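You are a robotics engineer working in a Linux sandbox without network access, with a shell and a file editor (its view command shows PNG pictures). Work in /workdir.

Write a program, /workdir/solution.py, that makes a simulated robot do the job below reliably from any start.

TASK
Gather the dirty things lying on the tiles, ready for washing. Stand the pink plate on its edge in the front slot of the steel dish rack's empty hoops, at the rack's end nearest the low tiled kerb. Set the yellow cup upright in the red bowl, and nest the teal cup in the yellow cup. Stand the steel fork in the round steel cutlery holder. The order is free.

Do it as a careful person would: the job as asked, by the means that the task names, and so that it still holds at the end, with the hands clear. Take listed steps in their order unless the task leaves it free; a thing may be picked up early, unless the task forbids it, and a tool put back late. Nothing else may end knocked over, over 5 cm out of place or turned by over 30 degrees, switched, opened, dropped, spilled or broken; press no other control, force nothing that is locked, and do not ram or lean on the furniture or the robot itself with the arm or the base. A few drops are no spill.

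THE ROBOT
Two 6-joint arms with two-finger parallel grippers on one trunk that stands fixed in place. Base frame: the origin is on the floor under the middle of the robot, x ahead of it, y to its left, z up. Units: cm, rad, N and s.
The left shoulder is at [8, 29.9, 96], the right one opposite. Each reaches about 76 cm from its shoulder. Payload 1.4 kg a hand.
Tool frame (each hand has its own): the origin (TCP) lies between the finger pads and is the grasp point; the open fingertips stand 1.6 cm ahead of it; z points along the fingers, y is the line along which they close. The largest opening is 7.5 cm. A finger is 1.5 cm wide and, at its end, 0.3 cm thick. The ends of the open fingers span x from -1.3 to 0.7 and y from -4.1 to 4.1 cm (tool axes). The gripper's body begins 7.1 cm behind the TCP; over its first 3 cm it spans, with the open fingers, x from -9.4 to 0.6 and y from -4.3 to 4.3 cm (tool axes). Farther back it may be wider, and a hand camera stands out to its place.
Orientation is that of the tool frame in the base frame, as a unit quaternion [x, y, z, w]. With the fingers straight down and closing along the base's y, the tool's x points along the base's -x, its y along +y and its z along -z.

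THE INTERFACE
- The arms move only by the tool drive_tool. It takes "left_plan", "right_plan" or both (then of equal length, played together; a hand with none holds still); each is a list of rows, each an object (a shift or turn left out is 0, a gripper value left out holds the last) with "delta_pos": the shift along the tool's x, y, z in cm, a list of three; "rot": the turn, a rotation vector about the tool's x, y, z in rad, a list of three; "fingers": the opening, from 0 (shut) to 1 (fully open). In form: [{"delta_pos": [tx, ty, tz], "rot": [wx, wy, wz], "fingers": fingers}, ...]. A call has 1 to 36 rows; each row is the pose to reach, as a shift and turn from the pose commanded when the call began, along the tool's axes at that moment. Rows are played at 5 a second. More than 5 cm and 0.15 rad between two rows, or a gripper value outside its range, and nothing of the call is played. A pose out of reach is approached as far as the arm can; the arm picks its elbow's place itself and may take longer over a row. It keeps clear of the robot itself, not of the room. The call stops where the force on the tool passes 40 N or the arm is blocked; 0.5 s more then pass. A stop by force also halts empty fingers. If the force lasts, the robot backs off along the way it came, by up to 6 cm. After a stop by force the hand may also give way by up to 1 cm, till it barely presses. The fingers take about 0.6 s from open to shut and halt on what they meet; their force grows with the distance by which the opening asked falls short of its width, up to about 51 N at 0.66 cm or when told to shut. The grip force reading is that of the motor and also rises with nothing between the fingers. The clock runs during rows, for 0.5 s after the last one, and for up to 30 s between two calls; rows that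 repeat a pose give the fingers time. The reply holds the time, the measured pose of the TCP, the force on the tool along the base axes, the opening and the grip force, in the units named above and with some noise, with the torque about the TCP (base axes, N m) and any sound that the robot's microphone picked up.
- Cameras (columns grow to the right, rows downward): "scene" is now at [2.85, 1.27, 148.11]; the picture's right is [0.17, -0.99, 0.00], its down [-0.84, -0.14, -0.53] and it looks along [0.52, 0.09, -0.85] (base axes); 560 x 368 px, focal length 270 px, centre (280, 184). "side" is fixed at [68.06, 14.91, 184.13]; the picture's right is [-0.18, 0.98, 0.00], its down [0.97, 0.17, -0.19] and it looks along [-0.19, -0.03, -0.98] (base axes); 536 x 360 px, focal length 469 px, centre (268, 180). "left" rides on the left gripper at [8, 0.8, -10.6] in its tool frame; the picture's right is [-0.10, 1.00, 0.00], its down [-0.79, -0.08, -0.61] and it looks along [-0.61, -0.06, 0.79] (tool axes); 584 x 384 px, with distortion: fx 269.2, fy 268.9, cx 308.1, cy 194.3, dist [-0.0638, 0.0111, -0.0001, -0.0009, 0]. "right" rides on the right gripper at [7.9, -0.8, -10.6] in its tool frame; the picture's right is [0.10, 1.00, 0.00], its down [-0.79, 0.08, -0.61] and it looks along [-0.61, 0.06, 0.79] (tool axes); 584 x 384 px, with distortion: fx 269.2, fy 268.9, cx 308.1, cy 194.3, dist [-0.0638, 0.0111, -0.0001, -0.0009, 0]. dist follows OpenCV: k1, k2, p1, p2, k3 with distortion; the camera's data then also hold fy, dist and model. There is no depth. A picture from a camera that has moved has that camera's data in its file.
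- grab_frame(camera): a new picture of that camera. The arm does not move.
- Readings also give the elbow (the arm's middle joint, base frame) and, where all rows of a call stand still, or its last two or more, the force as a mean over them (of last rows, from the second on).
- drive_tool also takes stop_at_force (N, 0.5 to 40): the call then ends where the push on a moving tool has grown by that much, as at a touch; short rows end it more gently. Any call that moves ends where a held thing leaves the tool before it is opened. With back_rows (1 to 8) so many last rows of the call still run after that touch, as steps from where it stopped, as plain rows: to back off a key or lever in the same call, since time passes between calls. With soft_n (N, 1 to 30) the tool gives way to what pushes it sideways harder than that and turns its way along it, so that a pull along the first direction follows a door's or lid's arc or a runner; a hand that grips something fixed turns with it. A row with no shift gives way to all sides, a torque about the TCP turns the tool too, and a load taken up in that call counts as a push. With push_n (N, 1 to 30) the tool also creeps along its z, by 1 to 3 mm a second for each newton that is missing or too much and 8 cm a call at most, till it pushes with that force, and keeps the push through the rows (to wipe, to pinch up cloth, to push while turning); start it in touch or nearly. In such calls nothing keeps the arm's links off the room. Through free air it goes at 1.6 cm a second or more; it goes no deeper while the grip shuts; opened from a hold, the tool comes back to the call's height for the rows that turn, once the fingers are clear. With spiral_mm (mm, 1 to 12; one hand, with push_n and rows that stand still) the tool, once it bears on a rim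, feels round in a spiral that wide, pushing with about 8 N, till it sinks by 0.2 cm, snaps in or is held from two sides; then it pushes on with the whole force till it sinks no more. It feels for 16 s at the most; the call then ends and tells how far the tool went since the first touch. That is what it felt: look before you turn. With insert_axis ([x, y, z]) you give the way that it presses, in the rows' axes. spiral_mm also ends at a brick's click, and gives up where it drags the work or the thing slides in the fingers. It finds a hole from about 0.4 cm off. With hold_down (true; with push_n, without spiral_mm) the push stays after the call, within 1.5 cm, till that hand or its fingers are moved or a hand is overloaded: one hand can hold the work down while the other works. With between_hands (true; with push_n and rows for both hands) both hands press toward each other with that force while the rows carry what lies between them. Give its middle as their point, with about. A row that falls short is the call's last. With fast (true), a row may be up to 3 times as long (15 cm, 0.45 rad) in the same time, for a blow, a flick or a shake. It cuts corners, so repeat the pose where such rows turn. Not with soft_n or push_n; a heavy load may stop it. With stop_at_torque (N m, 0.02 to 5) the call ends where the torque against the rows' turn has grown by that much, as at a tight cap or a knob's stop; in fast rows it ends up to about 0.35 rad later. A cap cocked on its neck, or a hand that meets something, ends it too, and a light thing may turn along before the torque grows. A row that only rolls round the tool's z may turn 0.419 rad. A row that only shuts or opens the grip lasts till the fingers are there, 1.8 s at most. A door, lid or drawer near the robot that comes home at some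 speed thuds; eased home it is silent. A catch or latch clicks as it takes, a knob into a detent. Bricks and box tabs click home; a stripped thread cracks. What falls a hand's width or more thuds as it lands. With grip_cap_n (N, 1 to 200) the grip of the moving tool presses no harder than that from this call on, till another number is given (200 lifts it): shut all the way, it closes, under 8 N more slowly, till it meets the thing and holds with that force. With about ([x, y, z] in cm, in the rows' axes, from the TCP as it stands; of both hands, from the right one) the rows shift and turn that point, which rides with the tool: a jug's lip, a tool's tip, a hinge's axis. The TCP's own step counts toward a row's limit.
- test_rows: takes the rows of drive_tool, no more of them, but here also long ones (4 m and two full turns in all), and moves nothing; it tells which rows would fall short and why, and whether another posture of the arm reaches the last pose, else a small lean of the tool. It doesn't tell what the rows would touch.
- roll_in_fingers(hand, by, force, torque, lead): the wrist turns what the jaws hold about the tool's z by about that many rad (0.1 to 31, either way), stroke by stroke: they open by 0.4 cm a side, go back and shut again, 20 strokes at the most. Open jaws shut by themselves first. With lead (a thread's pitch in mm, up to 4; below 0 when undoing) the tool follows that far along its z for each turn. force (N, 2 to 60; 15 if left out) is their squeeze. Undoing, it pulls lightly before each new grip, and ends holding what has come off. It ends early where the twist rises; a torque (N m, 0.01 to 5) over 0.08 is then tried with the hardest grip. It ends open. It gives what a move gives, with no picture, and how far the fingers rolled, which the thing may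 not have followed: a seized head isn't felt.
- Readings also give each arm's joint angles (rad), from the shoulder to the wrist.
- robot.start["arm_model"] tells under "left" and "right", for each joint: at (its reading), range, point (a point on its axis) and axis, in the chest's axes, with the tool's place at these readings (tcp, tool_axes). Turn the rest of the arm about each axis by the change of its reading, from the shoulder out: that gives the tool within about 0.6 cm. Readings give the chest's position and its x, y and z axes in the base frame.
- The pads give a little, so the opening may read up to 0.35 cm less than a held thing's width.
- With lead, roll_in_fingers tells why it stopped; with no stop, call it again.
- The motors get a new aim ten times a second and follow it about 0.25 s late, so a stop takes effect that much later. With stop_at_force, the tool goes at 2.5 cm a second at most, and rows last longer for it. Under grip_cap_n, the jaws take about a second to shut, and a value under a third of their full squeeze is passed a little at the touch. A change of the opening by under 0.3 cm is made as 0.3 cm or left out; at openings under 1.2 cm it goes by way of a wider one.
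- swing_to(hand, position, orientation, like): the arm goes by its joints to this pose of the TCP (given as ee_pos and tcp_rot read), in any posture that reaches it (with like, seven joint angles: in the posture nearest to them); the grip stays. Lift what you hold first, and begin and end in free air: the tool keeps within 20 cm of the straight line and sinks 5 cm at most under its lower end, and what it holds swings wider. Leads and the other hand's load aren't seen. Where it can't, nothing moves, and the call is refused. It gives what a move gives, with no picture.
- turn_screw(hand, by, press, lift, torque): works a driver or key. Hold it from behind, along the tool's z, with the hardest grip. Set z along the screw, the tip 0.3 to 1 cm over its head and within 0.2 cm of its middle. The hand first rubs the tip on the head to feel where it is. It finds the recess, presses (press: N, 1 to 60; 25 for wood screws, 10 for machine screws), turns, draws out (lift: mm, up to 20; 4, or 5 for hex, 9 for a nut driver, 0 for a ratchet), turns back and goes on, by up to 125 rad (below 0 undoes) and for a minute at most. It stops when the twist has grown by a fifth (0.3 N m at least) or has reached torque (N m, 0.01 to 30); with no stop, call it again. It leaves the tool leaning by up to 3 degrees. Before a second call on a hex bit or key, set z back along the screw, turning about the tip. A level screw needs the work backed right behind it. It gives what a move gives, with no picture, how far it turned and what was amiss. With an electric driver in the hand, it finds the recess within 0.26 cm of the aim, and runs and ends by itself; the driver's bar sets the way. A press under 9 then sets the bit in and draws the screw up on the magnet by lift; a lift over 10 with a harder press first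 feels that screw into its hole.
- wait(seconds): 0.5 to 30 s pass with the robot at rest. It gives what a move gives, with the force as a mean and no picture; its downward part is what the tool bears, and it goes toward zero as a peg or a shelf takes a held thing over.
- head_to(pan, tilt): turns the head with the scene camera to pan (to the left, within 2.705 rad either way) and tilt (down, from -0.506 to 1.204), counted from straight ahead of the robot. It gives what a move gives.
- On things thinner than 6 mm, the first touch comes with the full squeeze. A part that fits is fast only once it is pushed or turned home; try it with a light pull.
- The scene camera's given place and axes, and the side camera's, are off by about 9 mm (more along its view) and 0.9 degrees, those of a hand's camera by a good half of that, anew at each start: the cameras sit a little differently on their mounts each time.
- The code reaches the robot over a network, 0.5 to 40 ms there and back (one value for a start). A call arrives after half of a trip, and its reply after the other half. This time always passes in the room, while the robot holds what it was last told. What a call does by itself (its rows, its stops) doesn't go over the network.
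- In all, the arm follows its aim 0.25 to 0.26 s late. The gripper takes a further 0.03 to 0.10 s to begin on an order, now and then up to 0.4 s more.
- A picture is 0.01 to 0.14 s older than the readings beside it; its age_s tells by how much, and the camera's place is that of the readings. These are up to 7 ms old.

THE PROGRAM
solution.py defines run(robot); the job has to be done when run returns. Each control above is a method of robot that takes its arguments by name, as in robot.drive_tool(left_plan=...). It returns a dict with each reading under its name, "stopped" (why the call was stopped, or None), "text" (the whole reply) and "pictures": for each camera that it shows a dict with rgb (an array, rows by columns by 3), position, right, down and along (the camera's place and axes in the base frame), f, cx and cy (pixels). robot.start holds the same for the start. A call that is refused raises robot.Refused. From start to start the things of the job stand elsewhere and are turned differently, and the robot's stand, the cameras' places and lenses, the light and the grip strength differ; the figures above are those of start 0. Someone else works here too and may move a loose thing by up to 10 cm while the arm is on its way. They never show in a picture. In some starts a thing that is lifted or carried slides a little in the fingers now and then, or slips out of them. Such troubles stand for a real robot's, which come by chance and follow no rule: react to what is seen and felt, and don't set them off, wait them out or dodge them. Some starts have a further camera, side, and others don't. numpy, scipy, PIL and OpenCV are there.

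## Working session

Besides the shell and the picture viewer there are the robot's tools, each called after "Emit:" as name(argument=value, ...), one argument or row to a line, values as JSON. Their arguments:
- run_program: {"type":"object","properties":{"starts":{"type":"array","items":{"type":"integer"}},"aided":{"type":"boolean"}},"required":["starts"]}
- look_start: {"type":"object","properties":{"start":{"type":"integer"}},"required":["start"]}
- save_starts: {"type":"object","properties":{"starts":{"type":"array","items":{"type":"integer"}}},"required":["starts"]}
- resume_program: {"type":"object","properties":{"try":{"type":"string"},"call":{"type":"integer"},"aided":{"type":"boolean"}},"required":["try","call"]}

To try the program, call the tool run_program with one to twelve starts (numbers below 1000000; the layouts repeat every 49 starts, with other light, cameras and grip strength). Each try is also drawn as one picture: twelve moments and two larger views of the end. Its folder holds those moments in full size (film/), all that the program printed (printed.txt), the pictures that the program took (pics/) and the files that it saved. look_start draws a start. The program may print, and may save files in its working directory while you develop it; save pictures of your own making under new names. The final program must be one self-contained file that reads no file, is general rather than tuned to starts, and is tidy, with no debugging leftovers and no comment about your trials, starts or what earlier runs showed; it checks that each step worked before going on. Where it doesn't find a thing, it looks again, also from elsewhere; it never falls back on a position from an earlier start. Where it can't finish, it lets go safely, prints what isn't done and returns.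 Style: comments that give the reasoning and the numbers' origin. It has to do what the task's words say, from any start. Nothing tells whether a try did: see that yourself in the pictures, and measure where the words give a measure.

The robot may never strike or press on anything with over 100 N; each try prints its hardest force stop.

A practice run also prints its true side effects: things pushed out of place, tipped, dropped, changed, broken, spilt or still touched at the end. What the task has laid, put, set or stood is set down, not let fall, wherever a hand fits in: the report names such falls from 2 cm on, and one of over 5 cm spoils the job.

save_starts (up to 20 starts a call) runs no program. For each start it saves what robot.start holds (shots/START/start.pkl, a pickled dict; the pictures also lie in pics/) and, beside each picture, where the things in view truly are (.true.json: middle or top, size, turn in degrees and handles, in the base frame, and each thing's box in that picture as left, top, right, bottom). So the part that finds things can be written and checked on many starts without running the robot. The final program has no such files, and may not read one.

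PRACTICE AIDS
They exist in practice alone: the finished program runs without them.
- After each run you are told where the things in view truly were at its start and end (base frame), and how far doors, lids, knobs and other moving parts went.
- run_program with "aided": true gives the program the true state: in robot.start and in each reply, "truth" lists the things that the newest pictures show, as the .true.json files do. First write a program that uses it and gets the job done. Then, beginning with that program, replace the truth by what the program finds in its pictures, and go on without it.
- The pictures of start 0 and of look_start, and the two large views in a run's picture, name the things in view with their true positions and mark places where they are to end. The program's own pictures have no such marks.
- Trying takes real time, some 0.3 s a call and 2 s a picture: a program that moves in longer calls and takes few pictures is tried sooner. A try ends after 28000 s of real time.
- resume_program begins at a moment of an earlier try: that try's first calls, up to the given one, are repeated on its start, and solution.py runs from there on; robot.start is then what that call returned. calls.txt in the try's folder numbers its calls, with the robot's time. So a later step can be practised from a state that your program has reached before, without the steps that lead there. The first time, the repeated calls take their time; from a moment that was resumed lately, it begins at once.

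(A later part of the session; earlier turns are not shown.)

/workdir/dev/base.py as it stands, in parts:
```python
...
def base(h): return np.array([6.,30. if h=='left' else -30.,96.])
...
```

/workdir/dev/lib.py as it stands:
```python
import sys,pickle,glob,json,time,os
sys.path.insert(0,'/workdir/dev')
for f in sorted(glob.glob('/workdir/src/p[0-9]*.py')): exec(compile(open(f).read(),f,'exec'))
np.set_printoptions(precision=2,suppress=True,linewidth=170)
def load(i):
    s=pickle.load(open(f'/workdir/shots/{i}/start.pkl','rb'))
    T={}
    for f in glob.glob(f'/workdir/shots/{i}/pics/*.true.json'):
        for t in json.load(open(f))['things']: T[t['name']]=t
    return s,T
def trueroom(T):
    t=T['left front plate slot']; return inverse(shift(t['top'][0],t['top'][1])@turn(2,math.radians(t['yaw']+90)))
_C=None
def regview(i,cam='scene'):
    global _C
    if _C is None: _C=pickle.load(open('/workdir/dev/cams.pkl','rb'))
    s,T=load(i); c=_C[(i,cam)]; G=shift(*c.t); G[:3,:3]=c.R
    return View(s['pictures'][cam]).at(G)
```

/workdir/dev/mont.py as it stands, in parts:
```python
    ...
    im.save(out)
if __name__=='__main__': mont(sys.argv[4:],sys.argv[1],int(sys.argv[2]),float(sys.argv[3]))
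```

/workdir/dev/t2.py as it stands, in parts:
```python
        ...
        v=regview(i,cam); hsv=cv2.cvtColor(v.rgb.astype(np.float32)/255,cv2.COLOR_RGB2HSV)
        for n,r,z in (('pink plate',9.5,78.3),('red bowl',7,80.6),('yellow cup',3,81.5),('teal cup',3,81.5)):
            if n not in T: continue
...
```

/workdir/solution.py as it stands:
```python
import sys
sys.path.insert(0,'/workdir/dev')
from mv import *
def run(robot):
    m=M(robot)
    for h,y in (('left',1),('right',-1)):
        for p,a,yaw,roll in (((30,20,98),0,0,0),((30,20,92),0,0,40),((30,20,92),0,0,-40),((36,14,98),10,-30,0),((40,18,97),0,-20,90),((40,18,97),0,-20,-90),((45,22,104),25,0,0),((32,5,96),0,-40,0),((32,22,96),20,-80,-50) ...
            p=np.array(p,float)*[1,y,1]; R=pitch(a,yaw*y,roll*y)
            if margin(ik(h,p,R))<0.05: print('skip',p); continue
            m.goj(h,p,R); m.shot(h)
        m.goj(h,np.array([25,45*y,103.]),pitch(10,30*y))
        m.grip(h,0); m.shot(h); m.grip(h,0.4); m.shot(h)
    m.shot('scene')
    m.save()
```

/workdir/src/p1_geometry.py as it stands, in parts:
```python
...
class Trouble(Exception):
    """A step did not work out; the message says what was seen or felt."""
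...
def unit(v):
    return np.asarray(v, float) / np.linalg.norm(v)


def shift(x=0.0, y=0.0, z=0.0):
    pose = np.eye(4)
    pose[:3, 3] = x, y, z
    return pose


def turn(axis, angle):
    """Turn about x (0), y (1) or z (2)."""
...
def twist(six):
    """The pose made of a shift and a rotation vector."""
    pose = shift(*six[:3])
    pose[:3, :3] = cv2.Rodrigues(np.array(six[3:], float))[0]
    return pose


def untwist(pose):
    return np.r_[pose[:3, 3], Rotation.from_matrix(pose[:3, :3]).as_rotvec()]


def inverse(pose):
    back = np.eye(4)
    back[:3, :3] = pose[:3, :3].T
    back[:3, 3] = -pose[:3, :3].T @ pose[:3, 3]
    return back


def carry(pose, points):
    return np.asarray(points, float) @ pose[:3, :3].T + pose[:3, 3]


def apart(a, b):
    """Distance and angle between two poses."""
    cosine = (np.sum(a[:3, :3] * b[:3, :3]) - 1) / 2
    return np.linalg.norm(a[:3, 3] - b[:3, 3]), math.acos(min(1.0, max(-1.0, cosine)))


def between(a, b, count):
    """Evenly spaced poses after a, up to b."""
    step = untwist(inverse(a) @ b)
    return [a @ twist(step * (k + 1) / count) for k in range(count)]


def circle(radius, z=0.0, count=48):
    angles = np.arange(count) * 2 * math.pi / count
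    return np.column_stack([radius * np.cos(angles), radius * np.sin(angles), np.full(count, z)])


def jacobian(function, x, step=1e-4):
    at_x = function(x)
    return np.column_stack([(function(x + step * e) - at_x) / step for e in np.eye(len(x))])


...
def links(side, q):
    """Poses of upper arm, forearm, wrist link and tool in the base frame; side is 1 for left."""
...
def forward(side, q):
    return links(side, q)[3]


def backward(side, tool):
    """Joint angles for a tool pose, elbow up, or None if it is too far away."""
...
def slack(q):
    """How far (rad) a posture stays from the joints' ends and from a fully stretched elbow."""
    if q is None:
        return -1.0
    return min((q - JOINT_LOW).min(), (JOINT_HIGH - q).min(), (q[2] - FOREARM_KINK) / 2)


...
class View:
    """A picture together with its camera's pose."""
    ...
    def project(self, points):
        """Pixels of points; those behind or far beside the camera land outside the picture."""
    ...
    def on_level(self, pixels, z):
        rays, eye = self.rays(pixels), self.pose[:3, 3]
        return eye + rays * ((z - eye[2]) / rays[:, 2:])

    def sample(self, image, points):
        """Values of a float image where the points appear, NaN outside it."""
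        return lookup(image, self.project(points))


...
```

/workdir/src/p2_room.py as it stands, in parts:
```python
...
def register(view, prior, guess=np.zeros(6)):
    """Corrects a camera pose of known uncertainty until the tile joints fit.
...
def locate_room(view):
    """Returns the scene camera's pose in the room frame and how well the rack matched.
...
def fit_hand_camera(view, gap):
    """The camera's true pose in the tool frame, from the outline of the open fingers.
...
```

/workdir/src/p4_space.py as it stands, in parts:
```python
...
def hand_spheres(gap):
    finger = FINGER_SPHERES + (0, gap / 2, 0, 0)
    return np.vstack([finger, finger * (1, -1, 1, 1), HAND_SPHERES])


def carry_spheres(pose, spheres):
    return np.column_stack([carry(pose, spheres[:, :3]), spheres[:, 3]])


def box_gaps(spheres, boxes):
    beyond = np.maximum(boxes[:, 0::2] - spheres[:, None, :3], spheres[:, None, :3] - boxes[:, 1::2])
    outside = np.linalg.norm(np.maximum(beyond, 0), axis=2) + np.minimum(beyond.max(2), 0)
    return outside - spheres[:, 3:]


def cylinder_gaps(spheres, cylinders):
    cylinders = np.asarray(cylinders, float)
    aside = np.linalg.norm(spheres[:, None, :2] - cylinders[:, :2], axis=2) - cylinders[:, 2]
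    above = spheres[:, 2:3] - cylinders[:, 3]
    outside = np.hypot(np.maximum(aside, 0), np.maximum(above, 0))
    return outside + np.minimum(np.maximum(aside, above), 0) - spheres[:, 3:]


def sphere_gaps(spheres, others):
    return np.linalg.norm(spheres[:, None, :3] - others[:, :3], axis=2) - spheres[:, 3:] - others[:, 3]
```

```bash
cd /workdir/src
cat > p3_things.py <<'EOF'


# --------------------------------------------------------------------------------------------
# The loose things. A thing's frame has its origin in the middle of its underside, z up.
# --------------------------------------------------------------------------------------------
class Round:
    """A round thing, given by rings (radius, height) and, if it has one, by its colour."""

    def __init__(self, name, rings, hues=None, saturation=None):
        self.name, self.hues, self.saturation = name, hues, saturation
        self.points = np.vstack([circle(radius, z) for radius, z in rings])
        self.radius, self.height = np.max(rings, 0)
        self.pose = None

    def coloured(self, view):
        """Its colour's pixels. The limit is half its usual saturation, so edges come out true."""
        hue, saturation, value = cv2.split(cv2.cvtColor(view.rgb.astype(np.float32), cv2.COLOR_RGB2HSV))
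        return (((hue - self.hues[0]) % 360 < self.hues[1] - self.hues[0])
                & (saturation > self.saturation) & (value > 35)).astype(np.uint8)


def convex_mask(view, points):
    mask = np.zeros(view.grey.shape, np.uint8)
    pixels = view.project(points)
    pixels = pixels[pixels[:, 0] != -999]
    if len(pixels) > 2:
        cv2.fillConvexPoly(mask, cv2.convexHull(np.round(pixels).astype(np.int32)), 1)
    return mask


COMPASS = circle(1, count=72)[:, :2]
SLIDING = np.array([3.0, 3.0, 0, 0, 0, 0])     # how far a pose may be off: standing on its base,
LOOSE = np.array([1.5, 1.5, 1.5, 0.3, 0.3, 0])  # or free in the air


def fit_outline(view, thing, pose, spread):
    """Moves a pose until the thing's outline touches its coloured patch from all sides.

    Where something hides the thing, the patch falls short of the outline, so such misses count
    for little. Returns the pose and the share of the outline that touches (0 for no fit).
    """
    count, labels = cv2.connectedComponents(
        cv2.morphologyEx(thing.coloured(view), cv2.MORPH_OPEN, np.ones((2, 2)), anchor=(0, 0)))
    inside = np.bincount(labels[convex_mask(view, carry(pose, thing.points)) > 0], minlength=count)
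    ours = (inside > 0.25 * np.bincount(labels.ravel())) & (inside > 8)
    ours[0] = False
    patch = ours[labels].astype(np.uint8)
    if patch.sum() < 40:
        return pose, 0.0
    corners = cv2.convexHull(cv2.findNonZero(patch))[:, 0]
    extremes = corners[(corners @ COMPASS.T).argmax(0)]
    free = np.all((extremes > 2) & (extremes < np.array(patch.shape[::-1]) - 3), 1)
    if free.sum() < 12:
        return pose, 0.0
    reach = (extremes * COMPASS).sum(1)[free]

    def misses(x):
        pixels = view.project(carry(pose @ twist(x * spread), thing.points))
        return (pixels[pixels[:, 0] != -999] @ COMPASS[free].T).max(0, initial=-999) - reach

    x = np.zeros(6)
    for scale in np.repeat([12, 5, 2.5, 1.2], 3):
        miss, slope = misses(x), jacobian(misses, x)
        weight = np.where(miss > 0, 1 / (1 + (miss / scale) ** 2) ** 2, 1 / np.hypot(1, miss / scale))
        weighted = slope.T * weight / 4            # neighbouring directions share their errors
        x = x - np.linalg.solve(weighted @ slope + np.eye(6), weighted @ miss + x)
    pose = pose @ twist(x * spread)
    outline = convex_mask(view, carry(pose, thing.points))
    slop = 1.0 + 0.015 * math.sqrt(outline.sum())
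    spilt = 1 - np.sum(patch & cv2.dilate(outline, np.ones((3, 3)))) / patch.sum()
    if spilt > 0.06 or patch.sum() < 0.15 * outline.sum():
        return pose, 0.0
    return pose, np.sum(np.abs(misses(x)) < slop) / len(COMPASS)
EOF
cat > p5_arm.py <<'EOF'


# --------------------------------------------------------------------------------------------
# An arm: where it truly is, and how it gets elsewhere
# --------------------------------------------------------------------------------------------
# The readings are off by an offset at each joint (most at the wrist), by a shift of the arm's
# foot and by a small turn of the hand camera about the fingertips. Their usual sizes:
ARM_ERRORS = np.r_[np.array([1.2, 0.8, 0.8, 2.5, 2.5, 2.5]) * DEG, 1.2, 1.2, 0.8, [0.3 * DEG] * 3]
PICTURE_NOISE = np.diag([0.1] * 3 + [0.25 * DEG] * 3) ** 2     # what those errors leave unexplained
LEAST_SLACK = 0.07                             # the robot itself keeps 0.05 rad off the joints' ends


class Arm:
    def __init__(self, job, name):
        self.job, self.name, self.side = job, name, 1 if name == "left" else -1
        self.errors, self.doubt = np.zeros(12), np.diag(ARM_ERRORS ** 2)
        self.load = NO_SPHERES                 # what the hand holds, in the tool frame
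        view = View(job.reading["pictures"][name])
        self.stated_eye = inverse(forward(self.side, self.q)) @ view.pose
        self.eye, _ = fit_hand_camera(view.at(self.stated_eye), self.gap)

    @property
    def q(self):
        return np.delete(self.job.reading[self.name + "_joint angles"], 2)   # the third is fixed

    @property
    def gap(self):
        return self.job.reading[self.name + "_finger_gap"]

    def tool(self, q=None, errors=None):
        """The tool's true pose in the room at the joint readings q."""
        q, errors = self.q if q is None else q, self.errors if errors is None else errors
        return self.job.base @ shift(*errors[6:9]) @ forward(self.side, q + errors[:6])

    def posture(self, tool):
        """The joint readings at which the tool truly has this pose; None if out of reach."""
        q = backward(self.side, inverse(self.job.base @ shift(*self.errors[6:9])) @ tool)
        return None if q is None else q - self.errors[:6]

    def look(self):
        """Takes a hand picture. Its tile joints place it, and correct the arm's errors as well."""
        view = View(self.job.robot.grab_frame(camera=self.name)["pictures"][self.name])
        q = backward(self.side, view.pose @ inverse(self.stated_eye))
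        q = self.q if q is None else q

        def camera(errors):
            return self.tool(q, errors) @ twist(np.r_[0, 0, 0, errors[9:]]) @ self.eye

        view = view.at(camera(self.errors))
        slope = jacobian(lambda errors: untwist(inverse(view.pose) @ camera(errors)), self.errors)
        prior = slope @ self.doubt @ slope.T + PICTURE_NOISE
        # Joints are only found within 3 cm, so try several starts while the wrist is still unsure.
        variances, ways = np.linalg.eigh(prior[3:, 3:])
        spans = [(0, -1.5, 1.5) if variance > DEG ** 2 else (0,) for variance in variances]
        spread = prior[:, 3:] @ ways / np.sqrt(variances)
        fits = [register(view, prior, spread @ span) for span in itertools.product(*spans)]
        x, posterior, agreeing = max(fits, key=lambda fit: fit[2])
        if agreeing >= 4 and x @ np.linalg.solve(prior, x) < 40:
            gain = self.doubt @ slope.T @ np.linalg.inv(prior)       # a Kalman filter's update
            self.errors = self.errors + gain @ x
            self.doubt = self.doubt - gain @ (prior - posterior) @ gain.T
            view = view.at(view.pose @ twist(x))
        return view

    def unsureness(self, q):
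        """Standard deviation (cm) of the fingertips' true place in a posture."""
        slope = jacobian(lambda errors: self.tool(q, errors)[:3, 3], self.errors)
        return math.sqrt(np.trace(slope @ self.doubt @ slope.T))

    # ---- free space ----

    def spheres(self, q=None, gap=None):
        """The hand's spheres with its load, and the links' spheres, in the room."""
        foot = self.job.base @ shift(*self.errors[6:9])
        *frames, tool = links(self.side, (self.q if q is None else q) + self.errors[:6])
        hand = np.vstack([hand_spheres(self.gap if gap is None else gap), self.load])
        return (carry_spheres(foot @ tool, hand),
                np.vstack([carry_spheres(foot @ f, s) for f, s in zip(frames, LINK_SPHERES)]))

    def clearance(self, q, obstacles, gap=None):
        boxes, cylinders, others = obstacles
        hand, arm = self.spheres(q, gap)
        both = np.vstack([hand, arm])
        return min(box_gaps(both, boxes).min(), cylinder_gaps(both, cylinders).min(),
                   sphere_gaps(both, others).min(),
                   box_gaps(carry_spheres(inverse(self.job.base), hand), OWN_BOXES).min(),
                   sphere_gaps(hand, arm[:4]).min())

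    def steps(self, start, end, length=3.2):
        """Postures after start up to end, turning all joints evenly; a row allows 5 cm, 0.15 rad."""
        count = 1
        while True:
            path = [start + (end - start) * k / count for k in range(count + 1)]
            poses = [forward(self.side, q) for q in path]
            worst = max(max(d / length, a / (0.035 * length))
                        for d, a in map(apart, poses, poses[1:]))
            if worst <= 1:
                return path[1:]
            count = max(count + 1, math.ceil(count * worst))

    def route(self, start, end, obstacles, gap=None):
        """A free way between two postures, direct or by way of others; None if there is none."""
        def room(q):
            return self.clearance(q, obstacles, gap)

        tight = [(self.tool(q)[:3, 3], room(q)) for q in (start, end)]

        def free(q):
            # 2.5 cm covers the soft arm's lag; near a tighter start or end, less has to do.
            at = self.tool(q)[:3, 3]
            return room(q) > min(2.5, *(c - 0.2 + 0.15 * np.linalg.norm(at - p) for p, c in tight))

        def way(*stops):
            path = []
            for a, b in zip(stops, stops[1:]):
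                path += self.steps(a, b)
                if not all(map(free, path[::-1])):
                    return None
            return path

        def raised(q, height):
            q = self.posture(shift(z=height) @ self.tool(q))
            return q if slack(q) > LEAST_SLACK else None

        middle = (start + end) / 2
        detours = [[]]
        for height in (4, 8, 13, 19):
            detours += [[raised(middle, height)], [raised(start, height)], [raised(end, height)],
                        [raised(start, height), raised(end, height)]]
        spread = np.random.default_rng(0).normal(size=(300, 6)) * np.linspace(0.15, 0.7, 300)[:, None]
        detours += [[q] for q in middle + spread if slack(q) > LEAST_SLACK]
        for stops in detours:
            if all(q is not None and free(q) for q in stops):
                path = way(start, *stops, end)
                if path:
                    return path
        return None

    # ---- moving ----

    def play(self, path, gap=None, **options):
        """Drives through postures. Rows count from the last command, which is near the reading."""
        while path:
            here = inverse(forward(self.side, self.q))
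            rows = []
            for q in path[:36]:
                six = untwist(here @ forward(self.side, q))
                if rows and np.linalg.norm(six[3:]) > 2.8:           # a rotation vector flips at pi
                    break
                rows.append({"delta_pos": six[:3].tolist(), "rot": six[3:].tolist()})
                if gap is not None:
                    rows[-1]["fingers"] = gap / FULL_GAP
            path = path[len(rows):]
            self.job.note(self.job.robot.drive_tool(**{self.name + "_plan": rows}, **options))
            if self.job.reading["stopped"]:
                raise Trouble(f"the {self.name} arm was stopped: {self.job.reading['stopped']}")
            if path:
                path = self.steps(self.q, path[0]) + path[1:]

    def fingers(self, gap, **options):
        rows = [{"fingers": gap / FULL_GAP}] * 2
        self.job.note(self.job.robot.drive_tool(**{self.name + "_plan": rows}, **options))

    def travel(self, goal, ignore=(), gap=None):
        """Goes through free space to a posture."""
        path = self.route(self.q, goal, self.job.obstacles(self, ignore), max(self.gap, gap or 0))
        if path is None:
            raise Trouble(f"the {self.name} arm has no free way")
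        self.play(path, gap)

    def glide(self, goal, step=1.2, within=None, **options):
        """Moves the tool straight to a pose; with within (cm), makes up for the joints' friction."""
        for _ in range(4):
            distance, angle = apart(self.tool(), goal)
            count = max(1, math.ceil(max(distance / step, angle / (0.04 * step))))
            path = [self.posture(pose) for pose in between(self.tool(), goal, count)]
            if any(q is None for q in path):
                raise Trouble(f"the {self.name} arm cannot reach")
            self.play(path, **options)
            distance, angle = apart(self.tool(), goal)
            if within is None or max(distance, 8 * angle) < within:
                return
EOF
cat > ../dev/t_cal.py <<'EOF'
from lib import *
class FJ: pass
def replay(path,i):
    L=pickle.load(open(path,'rb')); s,T=load(i)
    job=FJ(); job.robot=FJ()
    import PIL.Image
    d=os.path.dirname(path); st=dict(s); st['pictures']={}
    for c in ('left','right','scene'):
        p=json.load(open(f'{d}/pics/000_{c}.json')); p['rgb']=np.array(PIL.Image.open(f'{d}/pics/000_{c}.png').convert('RGB')); st['pictures'][c]=p
    job.reading=st; v=View(st['pictures']['scene']); P,m=locate_room(v); B=P@inverse(v.pose)
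    c=carry(inverse(B),[-35,-10,75]); job.base=shift(-35,-10)@turn(2,math.atan2(B[1,0],B[0,0]))@shift(-c[0],-c[1])
    arms={h:Arm(job,h) for h in ('left','right')}; out=[]
    for c,x,r in L:
        if c=='scene': continue
        job.reading=r; job.robot.grab_frame=lambda camera:x; a=arms[c]; before=a.tool(); u=a.unsureness(a.q); t=time.time(); v=a.look()
        out.append((c,v,a.tool(),r))
        if __name__=='__main__': print(c,'sd',round(u,2),'change',np.array(apart(before,a.tool()))*[1,57],'resid',np.array(apart(a.tool()@twist(np.r_[0,0,0,a.errors[9:]])@a.eye,v.pose))*[1,57],round(time.time()-t,2))
    if __name__=='__main__':
        for a in arms.values(): print(np.r_[a.errors[:6]/DEG,a.errors[6:9],a.errors[9:]/DEG])
    return out,T
if __name__=='__main__':
    for i in (7,27,36,39): replay(f'/workdir/runs/005_start{i}/log.pkl',i)
EOF
cd ../dev; python3 t_cal.py
```

```text
left sd 2.41 change [1.36 2.59] resid [0.03 0.1 ] 0.37
left sd 0.36 change [0.07 0.2 ] resid [0.06 0.12] 0.02
left sd 0.25 change [0. 0.] resid [0.04 0.16] 0.01
left sd 0.29 change [0.07 0.05] resid [0.04 0.16] 0.02
left sd 0.19 change [0.09 0.3 ] resid [0.12 0.19] 0.02
left sd 0.19 change [0. 0.] resid [0.04 0.11] 0.01
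left sd 0.25 change [0.09 0.18] resid [0.09 0.44] 0.02
left sd 0.21 change [0.1  0.05] resid [0.1  0.44] 0.02
left sd 0.16 change [0.05 0.08] resid [0.05 0.22] 0.02
left sd 0.32 change [0. 0.] resid [0.02 0.22] 0.01
left sd 0.32 change [0. 0.] resid [0.04 0.19] 0.01
right sd 2.41 change [1.59 1.57] resid [0.07 0.09] 0.45
right sd 0.25 change [0.1  0.21] resid [0.1  0.24] 0.02
right sd 0.19 change [0.04 0.17] resid [0.03 0.26] 0.02
right sd 0.22 change [0.17 0.2 ] resid [0.08 0.33] 0.02
right sd 0.15 change [0.03 0.09] resid [0.07 0.05] 0.02
right sd 0.15 change [0.04 0.04] resid [0.03 0.23] 0.02
right sd 0.18 change [0.04 0.07] resid [0.08 0.19] 0.02
right sd 0.17 change [0.02 0.02] resid [0.07 0.2 ] 0.02
right sd 0.1 change [0.01 0.02] resid [0.06 0.21] 0.02
right sd 0.26 change [0.03 0.04] resid [0.06 0.38] 0.02
right sd 0.17 change [0.01 0.03] resid [0.07 0.34] 0.02
[ 0.22 -0.06 -0.19 -1.27  0.27 -1.64  0.01  1.24 -0.1  -0.11 -0.33 -0.03]
[-0.43 -0.38  0.02 -0.54 -1.07 -0.32  0.13  1.29 -0.13 -0.2  -0.1  -0.06]
left sd 2.41 change [0.56 5.94] resid [0.08 0.18] 0.4
left sd 0.39 change [0. 0.] resid [0.02 0.11] 0.02
left sd 0.37 change [0.1  0.14] resid [0.05 0.13] 0.02
left sd 0.37 change [0.14 0.21] resid [0.06 0.36] 0.02
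left sd 0.23 change [0.04 0.06] resid [0.07 0.2 ] 0.02
left sd 0.19 change [0. 0.] resid [0.07 0.11] 0.01
left sd 0.24 change [0. 0.] resid [0.03 0.08] 0.02
left sd 0.25 change [0.15 0.04] resid [0.1  0.53] 0.02
left sd 0.17 change [0.01 0.06] resid [0.05 0.23] 0.02
left sd 0.37 change [0. 0.] resid [0.04 0.09] 0.01
left sd 0.37 change [0. 0.] resid [0.04 0.08] 0.01
right sd 2.42 change [0.34 3.04] resid [0.05 0.04] 0.47
right sd 0.24 change [0.08 0.14] resid [0.01 0.15] 0.02
right sd 0.19 change [0.05 0.17] resid [0.05 0.24] 0.02
right sd 0.21 change [0.13 0.16] resid [0.04 0.28] 0.02
right sd 0.15 change [0.02 0.17] resid [0.11 0.27] 0.02
right sd 0.15 change [0.03 0.07] resid [0.06 0.22] 0.02
right sd 0.19 change [0.04 0.07] resid [0.07 0.29] 0.02
right sd 0.18 change [0.04 0.02] resid [0.02 0.18] 0.02
right sd 0.1 change [0.01 0.04] resid [0.06 0.2 ] 0.02
right sd 0.26 change [0.04 0.01] resid [0.03 0.17] 0.02
right sd 0.16 change [0.01 0.  ] resid [0.05 0.16] 0.02
[-0.78 -0.03 -0.58 -4.4  -2.15  2.21 -2.33  0.68 -0.02  0.05  0.04 -0.  ]
[ 0.15 -0.45  0.15  1.08 -0.13 -2.8   0.44  0.57 -0.25  0.29 -0.01 -0.01]
left sd 2.41 change [1.65 3.96] resid [0.06 0.06] 0.34
left sd 0.39 change [0.05 0.12] resid [0.05 0.19] 0.02
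left sd 0.25 change [0. 0.] resid [0.06 0.14] 0.01
left sd 0.28 change [0.04 0.12] resid [0.08 0.4 ] 0.02
left sd 0.2 change [0.07 0.16] resid [0.08 0.25] 0.02
left sd 0.2 change [0. 0.] resid [0.03 0.18] 0.01
left sd 0.26 change [0. 0.] resid [0.03 0.06] 0.02
left sd 0.26 change [0.05 0.16] resid [0.06 0.5 ] 0.02
left sd 0.18 change [0.05 0.02] resid [0.1  0.25] 0.02
left sd 0.38 change [0. 0.] resid [0.05 0.09] 0.01
left sd 0.38 change [0. 0.] resid [0.06 0.13] 0.01
right sd 2.42 change [0.73 3.04] resid [0.07 0.11] 0.43
right sd 0.26 change [0.1  0.24] resid [0.08 0.12] 0.02
right sd 0.19 change [0.06 0.11] resid [0.03 0.14] 0.02
right sd 0.21 change [0.06 0.1 ] resid [0.12 0.25] 0.02
right sd 0.15 change [0.07 0.14] resid [0.04 0.21] 0.02
right sd 0.15 change [0.03 0.03] resid [0.01 0.19] 0.02
right sd 0.18 change [0.06 0.08] resid [0.09 0.35] 0.02
right sd 0.17 change [0.08 0.04] resid [0.12 0.37] 0.02
right sd 0.1 change [0.02 0.02] resid [0.06 0.13] 0.02
right sd 0.25 change [0.15 0.06] resid [0.08 0.45] 0.02
right sd 0.17 change [0.05 0.04] resid [0.08 0.38] 0.02
[-0.31  0.52  0.29  3.41  1.01  0.04  0.32  0.45  0.11  0.03 -0.07 -0.05]
[ 0.73 -0.49  0.08  3.49  0.64 -0.62  0.76  0.52 -0.49 -0.23 -0.18 -0.09]
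left sd 2.41 change [1.49 3.09] resid [0.01 0.11] 0.35
left sd 0.38 change [0.12 0.03] resid [0.05 0.24] 0.02
left sd 0.25 change [0. 0.] resid [0.05 0.14] 0.01
left sd 0.29 change [0.05 0.1 ] resid [0.04 0.14] 0.02
left sd 0.19 change [0.1  0.19] resid [0.1  0.26] 0.02
left sd 0.19 change [0. 0.] resid [0.04 0.08] 0.01
left sd 0.25 change [0. 0.] resid [0.01 0.16] 0.02
left sd 0.24 change [0.03 0.1 ] resid [0.05 0.31] 0.02
left sd 0.17 change [0.03 0.05] resid [0.07 0.23] 0.02
left sd 0.36 change [0. 0.] resid [0.04 0.09] 0.01
left sd 0.36 change [0. 0.] resid [0.03 0.09] 0.01
right sd 2.41 change [1.52 6.92] resid [0.11 0.11] 0.45
right sd 0.25 change [0.13 0.27] resid [0.06 0.23] 0.02
right sd 0.18 change [0.04 0.14] resid [0.02 0.23] 0.02
right sd 0.22 change [0.05 0.04] resid [0.03 0.18] 0.02
right sd 0.16 change [0.08 0.07] resid [0.08 0.24] 0.02
right sd 0.15 change [0.03 0.09] resid [0.04 0.16] 0.02
right sd 0.18 change [0. 0.] resid [0.01 0.15] 0.02
right sd 0.2 change [0.05 0.05] resid [0.08 0.24] 0.02
right sd 0.1 change [0.02 0.02] resid [0.09 0.24] 0.02
right sd 0.3 change [0.15 0.08] resid [0.03 0.52] 0.02
right sd 0.21 change [0.05 0.04] resid [0.04 0.41] 0.02
[ 0.57  0.18 -0.08  0.51  1.85 -2.18  1.69 -0.39 -0.06 -0.07  0.12 -0.04]
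[-0.15 -0.68 -0.18 -3.2   0.94  5.51 -0.14 -0.11 -0.42  0.19  0.1   0.05]
```

```bash
cd /workdir/dev; cat > t_shape.py <<'EOF'
from lib import *
from t_cal import replay
S=[replay(f'/workdir/runs/005_start{i}/log.pkl',i) for i in (7,27,36,39)]
pickle.dump([([(c,v.__dict__,t) for c,v,t,r in o],T) for o,T in S],open('hv.pkl','wb'))
TH={'pink plate':Round('p',[(5.5,0),(10.7,3.3),(10.7,3.5)],(-55,-10),.24),'red bowl':Round('b',[(4.2,0),(6.2,2.5),(7.8,6.5)],(-10,22),.45),
 'yellow cup':Round('y',[(2.5,0),(3.65,8)],(28,65),.48),'teal cup':Round('t',[(2.5,0),(3.65,8)],(160,205),.4)}
for n,th in TH.items():
    data=[]
    for o,T in S:
        c=carry(trueroom(T),T[n]['centre']); P0=shift(c[0],c[1],75)
        for h,v,t,r in o:
            P,q=fit_outline(v,th,P0,SLIDING)
            if q>.45: data.append((v,P,q,P[:2,3]-c[:2]))
    print(n,len(data),np.mean([d[3] for d in data],0),np.std([d[3] for d in data],0),np.percentile([d[2] for d in data],[10,50,90]))
    # space carving: per height the least distance of outline rays
    zs=np.arange(0,th.height+1.01,.5); R=[]
    for v,P,q,_ in data:
        if q<.8: continue
        m=th.coloured(v)&cv2.dilate(convex_mask(v,carry(P,th.points)),np.ones((9,9))); hull=cv2.convexHull(cv2.findNonZero(m)); mm=np.zeros_like(m); cv2.fillConvexPoly(mm,hull,1); mm=mm.astype(np.float32)
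        rs=np.arange(0,12,.05); row=[]
        for z in zs:
            pts=circle(1,0)[None]*rs[:,None,None]+[0,0,z]; a=v.sample(mm,carry(P,pts)); ok=np.nanmin(np.nan_to_num(a,nan=1),1)>.4
            row.append(rs[np.argmin(ok)])
        R.append(row)
    print(zs); print(np.percentile(R,[10,30],axis=0))
EOF
python3 t_shape.py
```

```text
pink plate 44 [-0.24 -0.15] [0.23 0.32] [0.48 0.63 0.87]
[0.  0.5 1.  1.5 2.  2.5 3.  3.5 4.  4.5]
[[ 8.68  9.01  9.29  9.61  9.87  9.87  9.91  9.62  9.06  8.56]
 [ 8.85  9.11  9.4   9.65  9.9  10.2  10.41 10.2   9.65  9.16]]
red bowl 31 [-0.05 -0.1 ] [0.16 0.22] [0.46 0.6  0.86]
[0.  0.5 1.  1.5 2.  2.5 3.  3.5 4.  4.5 5.  5.5 6.  6.5 7.  7.5]
[[3.43 4.1  4.68 5.28 5.7  5.97 6.25 6.45 6.68 6.9  7.12 7.35 7.47 6.73 5.83 5.  ]
 [3.6  4.25 4.88 5.35 5.75 6.   6.25 6.5  6.7  6.9  7.15 7.38 7.55 7.03 6.53 5.7 ]]
yellow cup 52 [ 0.11 -0.17] [0.16 0.17] [0.49 0.72 0.94]
[0.  0.5 1.  1.5 2.  2.5 3.  3.5 4.  4.5 5.  5.5 6.  6.5 7.  7.5 8.  8.5 9. ]
[[2.15 2.44 2.59 2.75 2.85 2.95 3.05 3.15 3.2  3.25 3.3  3.35 3.45 3.45 3.5  3.55 3.59 3.09 2.3 ]
 [2.3  2.5  2.69 2.75 2.89 2.98 3.1  3.2  3.25 3.3  3.35 3.4  3.5  3.54 3.55 3.6  3.6  3.19 2.4 ]]
teal cup 36 [ 0.02 -0.13] [0.13 0.15] [0.57 0.77 0.92]
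[0.  0.5 1.  1.5 2.  2.5 3.  3.5 4.  4.5 5.  5.5 6.  6.5 7.  7.5 8.  8.5 9. ]
[[2.25 2.48 2.63 2.73 2.85 2.93 3.   3.05 3.15 3.2  3.28 3.3  3.35 3.45 3.5  3.55 3.43 3.08 2.58]
 [2.34 2.55 2.74 2.84 2.93 2.99 3.09 3.14 3.2  3.25 3.35 3.4  3.49 3.54 3.55 3.6  3.65 3.28 2.7 ]]
```

```bash
cd /workdir/src
cat >> p3_things.py <<'EOF'


def on_counter(point):
    """The stretch of counter in front of the rack, where the job's things can be."""
    return COUNTER_EDGE - 3 < point[0] < -9 and -52 < point[1] < 36


def search_standing(view, thing, level=TILES):
    """Tries every patch of the thing's colour as the thing standing upright at that level."""
    count, _, stats, middles = cv2.connectedComponentsWithStats(thing.coloured(view))
    fits = [(None, 0.0)]
    for k in range(1, count):
        x, y, _ = view.on_level(middles[k], level + 0.6 * thing.height)[0]
        if stats[k, cv2.CC_STAT_AREA] > 40 and on_counter((x, y)):
            fits.append(fit_outline(view, thing, shift(x, y, level), SLIDING))
    return max(fits, key=lambda fit: fit[1])


CUP_RINGS = [(2.35, 0), (2.72, 1), (3.1, 3), (3.37, 5), (3.63, 7.9)]
BOWL_RINGS = [(3.7, 0), (4.9, 1), (5.75, 2), (6.7, 4), (7.8, 6.1), (7.7, 6.4)]
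PLATE_RINGS = [(5.5, 0), (10.65, 3.1), (10.6, 3.4)]
HOLDER_RINGS = [(4.7, 0), (5.0, 11.5)]
EOF
cat > p6_job.py <<'EOF'


# --------------------------------------------------------------------------------------------
# Knowing the place: cameras, parking and the choice of poses
# --------------------------------------------------------------------------------------------
WORK_MIDDLE = np.array([-35.0, -12.0, TILES])


def pointing(heading, pitch, roll=0.0):
    """A tool orientation: fingers down, raised by pitch toward the heading, then rolled."""
    return turn(2, heading) @ turn(1, -pitch) @ FINGERS_DOWN @ turn(2, roll)


class Workplace:
    def __init__(self, robot):
        self.robot, self.reading = robot, robot.start
        self.base = None                       # the robot's base in the room frame
        self.plate = Round("pink plate", PLATE_RINGS, (-55, -10), 0.24)
        self.bowl = Round("red bowl", BOWL_RINGS, (-10, 22), 0.45)
        self.yellow = Round("yellow cup", CUP_RINGS, (28, 65), 0.48)
        self.teal = Round("teal cup", CUP_RINGS, (160, 205), 0.4)
        self.holder = Round("cutlery holder", HOLDER_RINGS)
        self.rounds = [self.plate, self.bowl, self.yellow, self.teal, self.holder]
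        self.arms = [Arm(self, "left"), Arm(self, "right")]

    def note(self, reply):
        self.reading = reply

    def obstacles(self, arm, ignore=()):
        cylinders = list(FIXED_CYLINDERS)
        for thing in self.rounds:
            if thing.pose is not None and thing not in ignore:
                points = carry(thing.pose, thing.points)
                middle = points.mean(0)[:2]
                cylinders.append((*middle, np.linalg.norm(points[:, :2] - middle, axis=1).max(),
                                  points[:, 2].max()))
        other = self.arms[arm is self.arms[0]]
        return FIXED_BOXES, np.array(cylinders), np.vstack(other.spheres())

    # ---- the head camera ----

    def set_base(self, view, camera):
        """Takes the stand from a head picture; the counter is level, so only its turn counts."""
        stand = camera @ inverse(view.pose)
        x, y, _ = carry(inverse(stand), WORK_MIDDLE)
        self.base = shift(*WORK_MIDDLE[:2]) @ turn(2, math.atan2(stand[1, 0], stand[0, 0])) @ shift(-x, -y)
        self.scene_correction = inverse(self.base @ view.pose) @ camera

    def find_room(self):
        view = View(self.reading["pictures"]["scene"])
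        pan = self.reading["head pan, tilt"][0]
        for aside in (0, 0.5, -0.5, None):
            camera, match = locate_room(view)
            if match > 0.12:                   # 0.15 with half of the hoops hidden, 0.3 with all
                self.set_base(view, camera)
                return view.at(camera)
            if aside is not None:
                self.note(self.robot.head_to(pan=pan + aside, tilt=0.8))
                view = View(self.robot.grab_frame(camera="scene")["pictures"]["scene"])
        raise Trouble("the dish rack is not in sight")

    def aim_head(self, target):
        x, y, z = carry(inverse(self.base), target) - (0, 0, 148)
        self.note(self.robot.head_to(pan=math.atan2(y, x), tilt=min(1.2, math.atan2(-z, math.hypot(x, y)))))

    def overview(self):
        view = View(self.robot.grab_frame(camera="scene")["pictures"]["scene"])
        view = view.at(self.base @ view.pose @ self.scene_correction)
        x, _, agreeing = register(view, np.diag([0.4] * 3 + [0.4 * DEG] * 3) ** 2)
        return view.at(view.pose @ twist(x)) if agreeing >= 8 else view

    # ---- choosing poses ----

    def park(self, arm):
        """Folds an arm out to its own side, as far as the room allows, out of the head's view."""
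        obstacles = self.obstacles(arm)
        postures = [np.array([-yaw * DEG, lean, 1.65 - lean, 1.45, math.pi / 2, 0])
                    for yaw in range(80, -21, -10) for lean in (-0.1, -0.4)]
        goal = max(postures, key=lambda q: min(arm.clearance(q, obstacles), 5))
        if np.abs(arm.q - goal).max() > 0.1:
            arm.travel(goal)

    def merit(self, arm, poses, obstacles, gap):
        """How comfortably an arm takes all these poses: 1 at best, not above 0 if it cannot."""
        postures = [arm.posture(pose) for pose in poses]
        reach = (min(map(slack, postures)) - LEAST_SLACK) / 0.2
        if reach <= 0:
            return -1.0
        return min(1.0, reach, min(arm.clearance(q, obstacles, gap) for q in postures) / 2.0)

    def viewpoints(self, arm, target):
        """Free postures from which the hand camera sees the target past the fingers, best first."""
        obstacles, found = self.obstacles(arm), []
        x, y, _ = target - carry(self.base, (6, 30 * arm.side, 0))
        sight = arm.eye[:3, :3] @ unit((0, -0.3, 1))         # the picture's free upper half
        for distance, pitch, swing, roll in itertools.product(
                (28, 34, 42), (-15, 0, 15, 30, 45), (0, -35, 35), (0, -60, 60)):
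            pose = (shift(*target) @ pointing(math.atan2(y, x) + swing * DEG, pitch * DEG, roll * DEG)
                    @ shift(*-(arm.eye[:3, 3] + distance * sight)))
            q = arm.posture(pose)
            if slack(q) > 0.15 and arm.clearance(q, obstacles) > 5:
                found.append((distance / 10 + abs(pitch) / 20 + abs(swing) / 50 + abs(roll) / 80, q))
        return [q for _, q in sorted(found, key=lambda f: f[0])]

    def calibrate(self, arm):
        """Shows the tile joints to the hand camera until the fingertips' place is known."""
        for target in ((-36, -14, TILES), (-30, -8, TILES), (-40, -24, TILES), (-44, -8, TILES)):
            if arm.unsureness(arm.q) < 0.3:
                return
            for q in self.viewpoints(arm, np.array(target))[:1]:
                arm.travel(q)
                arm.look()
        if arm.unsureness(arm.q) > 0.6:
            raise Trouble(f"the {arm.name} hand camera finds no tile joints")
EOF
cat > ../dev/build.sh <<'EOF'
#!/bin/bash
# usage: build.sh [extra files]
cd /workdir; cat src/p[0-9]*.py "$@" > solution.py; python3 -c "import ast;ast.parse(open('solution.py').read())"; wc -l solution.py
EOF
chmod +x ../dev/build.sh
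cat > ../dev/t_park.py <<'EOF'
from lib import *
from fake import *
for i in range(40):
    j=fakejob(i); out=[]
    for a in j.arms:
        c0=a.clearance(a.q,j.obstacles(a)); n=j.robot.rows
        try: j.park(a); out.append((round(c0,1),round(a.q[0]/DEG),round(a.q[1],1),j.robot.rows-n))
        except Trouble as e: out.append((round(c0,1),str(e)))
    t=time.time()
    print(i,j.base[:2,3],round(math.atan2(j.base[1,0],j.base[0,0])/DEG),str(out).replace('np.float64',''),[len(j.viewpoints(a,np.array([-36,-14,75.]))) for a in j.arms],round(time.time()-t,2))
EOF
cat > ../dev/fake.py <<'EOF'
from lib import *
import lib
class FakeRobot:
    """ideal kinematic robot"""
    class Refused(Exception): pass
    def __init__(s,st): s.start=st; s.r=dict(st); s.rows=0; s.calls=0
    def drive_tool(s,left_plan=None,right_plan=None,**k):
        h,sd,rows=('left',1,left_plan) if left_plan else ('right',-1,right_plan)
        T=forward(sd,np.delete(s.r[h+'_joint angles'],2)); prev=T; s.r=dict(s.r); s.calls+=1
        for r in rows:
            P=T@twist(np.r_[r.get('delta_pos',[0]*3),r.get('rot',[0]*3)]); d=apart(P,prev); assert d[0]<5 and d[1]<.15,d; prev=P; s.rows+=1
            if 'fingers' in r: s.r[h+'_finger_gap']=7.5*r['fingers']
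        s.r[h+'_joint angles']=np.insert(backward(sd,P),2,0); s.r['stopped']=None
        return s.r
    def head_to(s,**k): return s.r
def fakejob(i,cls=None):
    s,T=load(i); lib.fit_hand_camera=lambda v,g:(v.pose,1)
    j=(cls or Workplace)(FakeRobot(s)); j.base=trueroom(T); j.T=T
    for th,n in zip(j.rounds,('pink plate','red bowl','yellow cup','teal cup','steel spoon holder')):
        c=carry(j.base,T[n]['centre']); th.pose=shift(c[0],c[1],75)
    return j
EOF
cd ../dev; python3 t_park.py
```

```text
Traceback (most recent call last):
  File "/workdir/dev/t_park.py", line 4, in <module>
    j=fakejob(i); out=[]
  File "/workdir/dev/fake.py", line 20, in fakejob
    c=carry(j.base,T[n]['centre']); th.pose=shift(c[0],c[1],75)
                   ~^^^
KeyError: 'steel spoon holder'
```

```bash
cd /workdir/dev; sed -i "s/        c=carry(j.base,T\[n\]\['centre'\]); th.pose=shift(c\[0\],c\[1\],75)/        c=carry(j.base,T[n]['centre']) if n in T else (-30,-30); th.pose=shift(c[0],c[1],75)/" fake.py; python3 t_park.py
```

```text
0 [-84.58  15.16] -43 [((3.6), -50, (-0.1), 8), ((11.3), -70, (-0.1), 15)] [42, 42] 0.04
1 [-76.02  -6.21] -4 [((7.4), -20, (-0.1), 8), ((2.1), -30, (-0.1), 9)] [46, 43] 0.06
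2 [-83.88  23.89] 2 [((4.6), -50, (-0.1), 8), ((4.6), 10, (-0.1), 4)] [0, 58] 0.03
3 [-77.9  -12.66] -5 [((9.2), -50, (-0.1), 8), ((3.1), 20, (-0.1), 6)] [39, 36] 0.05
4 [-78.36   8.14] -2 [((4.2), -30, (-0.1), 5), ((4.4), -40, (-0.1), 7)] [25, 40] 0.05
5 [-95.67   5.82] -47 [((4.6), -70, (-0.1), 11), ((11.3), 20, (-0.1), 8)] [44, 12] 0.03
6 [-78.68 -11.93] 3 [((7.5), -20, (-0.1), 8), ((8.5), -10, (-0.1), 8)] [35, 50] 0.05
7 [-77.75  -5.52] 2 [((4.2), -40, (-0.1), 7), ((6.1), 10, (-0.1), 3)] [35, 36] 0.05
8 [-77.98 -18.65] 6 [((8.9), 10, (-0.1), 7), ((-0.4), 10, (-0.1), 7)] [45, 37] 0.05
9 [-84.3  -12.92] -7 [((9.3), -20, (-0.1), 4), ((1.2), -40, (-0.1), 12)] [51, 34] 0.05
10 [-88.62  16.35] -44 [((11.4), -40, (-0.1), 7), ((11.3), 10, (-0.1), 7)] [46, 22] 0.04
11 [-81.08 -20.98] -2 [((10.3), 10, (-0.1), 9), ((-1.2), 0, (-0.1), 7)] [41, 34] 0.05
12 [-88.6   10.68] -45 [((4.6), -50, (-0.1), 8), ((11.4), -20, (-0.1), 8)] [39, 25] 0.04
13 [-81.08  19.82] -38 [((8.8), -70, (-0.1), 11), ((11.2), -30, (-0.1), 9)] [35, 29] 0.04
14 [-79.4 -19.2] 0 [((4.6), -50, (-0.1), 9), ((-1.2), 20, (-0.1), 8)] [36, 36] 0.05
15 [-76.7  -7.5] -3 [((7.7), -10, (-0.1), 7), ((3.8), -20, (-0.1), 8)] [39, 37] 0.05
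16 [-80.98 -29.92] -4 [((4.7), -60, (-0.1), 10), ((-5.1), 20, (-0.1), 11)] [47, 16] 0.05
17 [-82.07  18.09] -44 [((4.5), -40, (-0.1), 7), ((11.3), -20, (-0.1), 8)] [37, 33] 0.04
18 [-82.21  19.78] -52 [((11.5), -30, (-0.1), 5), ((11.3), -40, (-0.1), 10)] [49, 27] 0.04
19 [-78.3 -13.9] 0 [((9.0), -20, (-0.1), 8), ((-0.2), -20, (-0.1), 8)] [43, 41] 0.05
20 [-83.13  -9.36] -6 [((10.5), -40, (-0.1), 10), ((8.6), -10, (-0.1), 8)] [46, 41] 0.05
21 [-82.62 -21.93] -2 [((4.3), 10, (-0.1), 2), ((-1.1), 0, (-0.1), 7)] [42, 28] 0.05
22 [-79.8  -16.01] -5 [((9.8), -50, (-0.1), 8), ((-0.9), 20, (-0.1), 8)] [42, 39] 0.06
23 [-79.48 -15.59] -4 [((9.7), -60, (-0.1), 10), ((-1.0), -10, (-0.1), 7)] [58, 46] 0.05
24 [-80.78  -9.59] -1 [((6.0), -10, (-0.1), 7), ((3.3), 10, (-0.1), 7)] [40, 46] 0.05
25 [-84.9  -17.52] -6 [((10.5), -40, (-0.1), 7), ((1.2), 10, (-0.1), 5)] [35, 27] 0.05
26 [-81.36  -8.97] -2 [((7.4), 10, (-0.1), 7), ((3.6), -30, (-0.1), 9)] [36, 43] 0.05
27 [-79.6    1.33] -6 [((4.1), -70, (-0.1), 11), ((8.2), -20, (-0.1), 8)] [38, 48] 0.05
28 [-81.23 -22.48] 3 [((9.6), -20, (-0.1), 5), ((-2.2), 10, (-0.1), 7)] [49, 37] 0.05
29 [-81.54  18.38] -42 [((9.7), -40, (-0.1), 7), ((11.3), 0, (-0.1), 7)] [55, 37] 0.04
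30 [-80.21 -14.09] -6 [((9.0), -70, (-0.1), 11), ((3.7), 10, (-0.1), 5)] [43, 31] 0.05
31 [-79.94  18.51] -3 [((4.3), -10, (-0.1), 2), ((3.6), -20, (-0.1), 4)] [11, 61] 0.04
32 [-79.32 -19.29] 5 [((8.6), -40, (-0.1), 7), ((0.0), -10, (-0.1), 5)] [50, 39] 0.05
33 [-84.28 -17.92] -5 [((10.1), -50, (-0.1), 8), ((0.6), 20, (-0.1), 6)] [55, 36] 0.05
34 [-91.13  -1.45] 42 [((4.3), 10, (-0.1), 2), ((3.6), -40, (-0.1), 7)] [1, 42] 0.03
35 [-77.53 -13.9 ] -2 [((8.8), 10, (-0.1), 8), ((2.2), -10, (-0.1), 5)] [37, 36] 0.05
36 [-74.58  -7.6 ] 1 [((4.6), -20, (-0.1), 4), ((8.1), -30, (-0.1), 9)] [37, 46] 0.05
37 [-81.91  18.6 ] -40 [((9.2), -40, (-0.1), 7), ((11.3), -60, (-0.1), 13)] [43, 29] 0.04
38 [-79.55 -12.55] -6 [((9.1), -40, (-0.1), 7), ((4.1), -10, (-0.1), 5)] [41, 39] 0.06
39 [-75.68  -8.08] 7 [((4.3), -60, (-0.1), 10), ((8.2), -30, (-0.1), 10)] [30, 45] 0.05
```

```bash
cd /workdir/dev; cat > t2.py <<'EOF'
from lib import *
def drawboxes(v,im,B,k=2):
    for b in B:
        b=b.copy(); b[0]=max(b[0],-62); b[1]=min(b[1],37); b[2]=max(b[2],-100); b[3]=min(b[3],60); b[4]=max(b[4],75)
        C=np.array(list(itertools.product(b[0:2],b[2:4],b[4:6])))
        for a in range(8):
            for c in range(a):
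                if bin(a^c).count('1')==1:
                    uv=v.project(np.linspace(C[a],C[c],20)); uv=uv[uv[:,0]!=-999]
                    if len(uv)>1: cv2.polylines(im,[(uv*k+.5).astype(np.int32)],False,(0,255,0),1)
if __name__=='__main__':
  ims=[]
  for i,cam in ((16,'scene'),(5,'scene'),(12,'scene'),(25,'scene')):
    v=regview(i,cam); im=cv2.resize(v.rgb,None,fx=2,fy=2,interpolation=cv2.INTER_CUBIC); im=((im/255.)**.7*255).astype(np.uint8)
    drawboxes(v,im,FIXED_BOXES[2:]); ims.append(cv2.resize(im,(1000,657)))
  cv2.imwrite('/workdir/m0.png',np.vstack([np.hstack(ims[k:k+2]) for k in (0,2)])[...,::-1])
EOF
python3 t2.py
```

```text
(no output)
```

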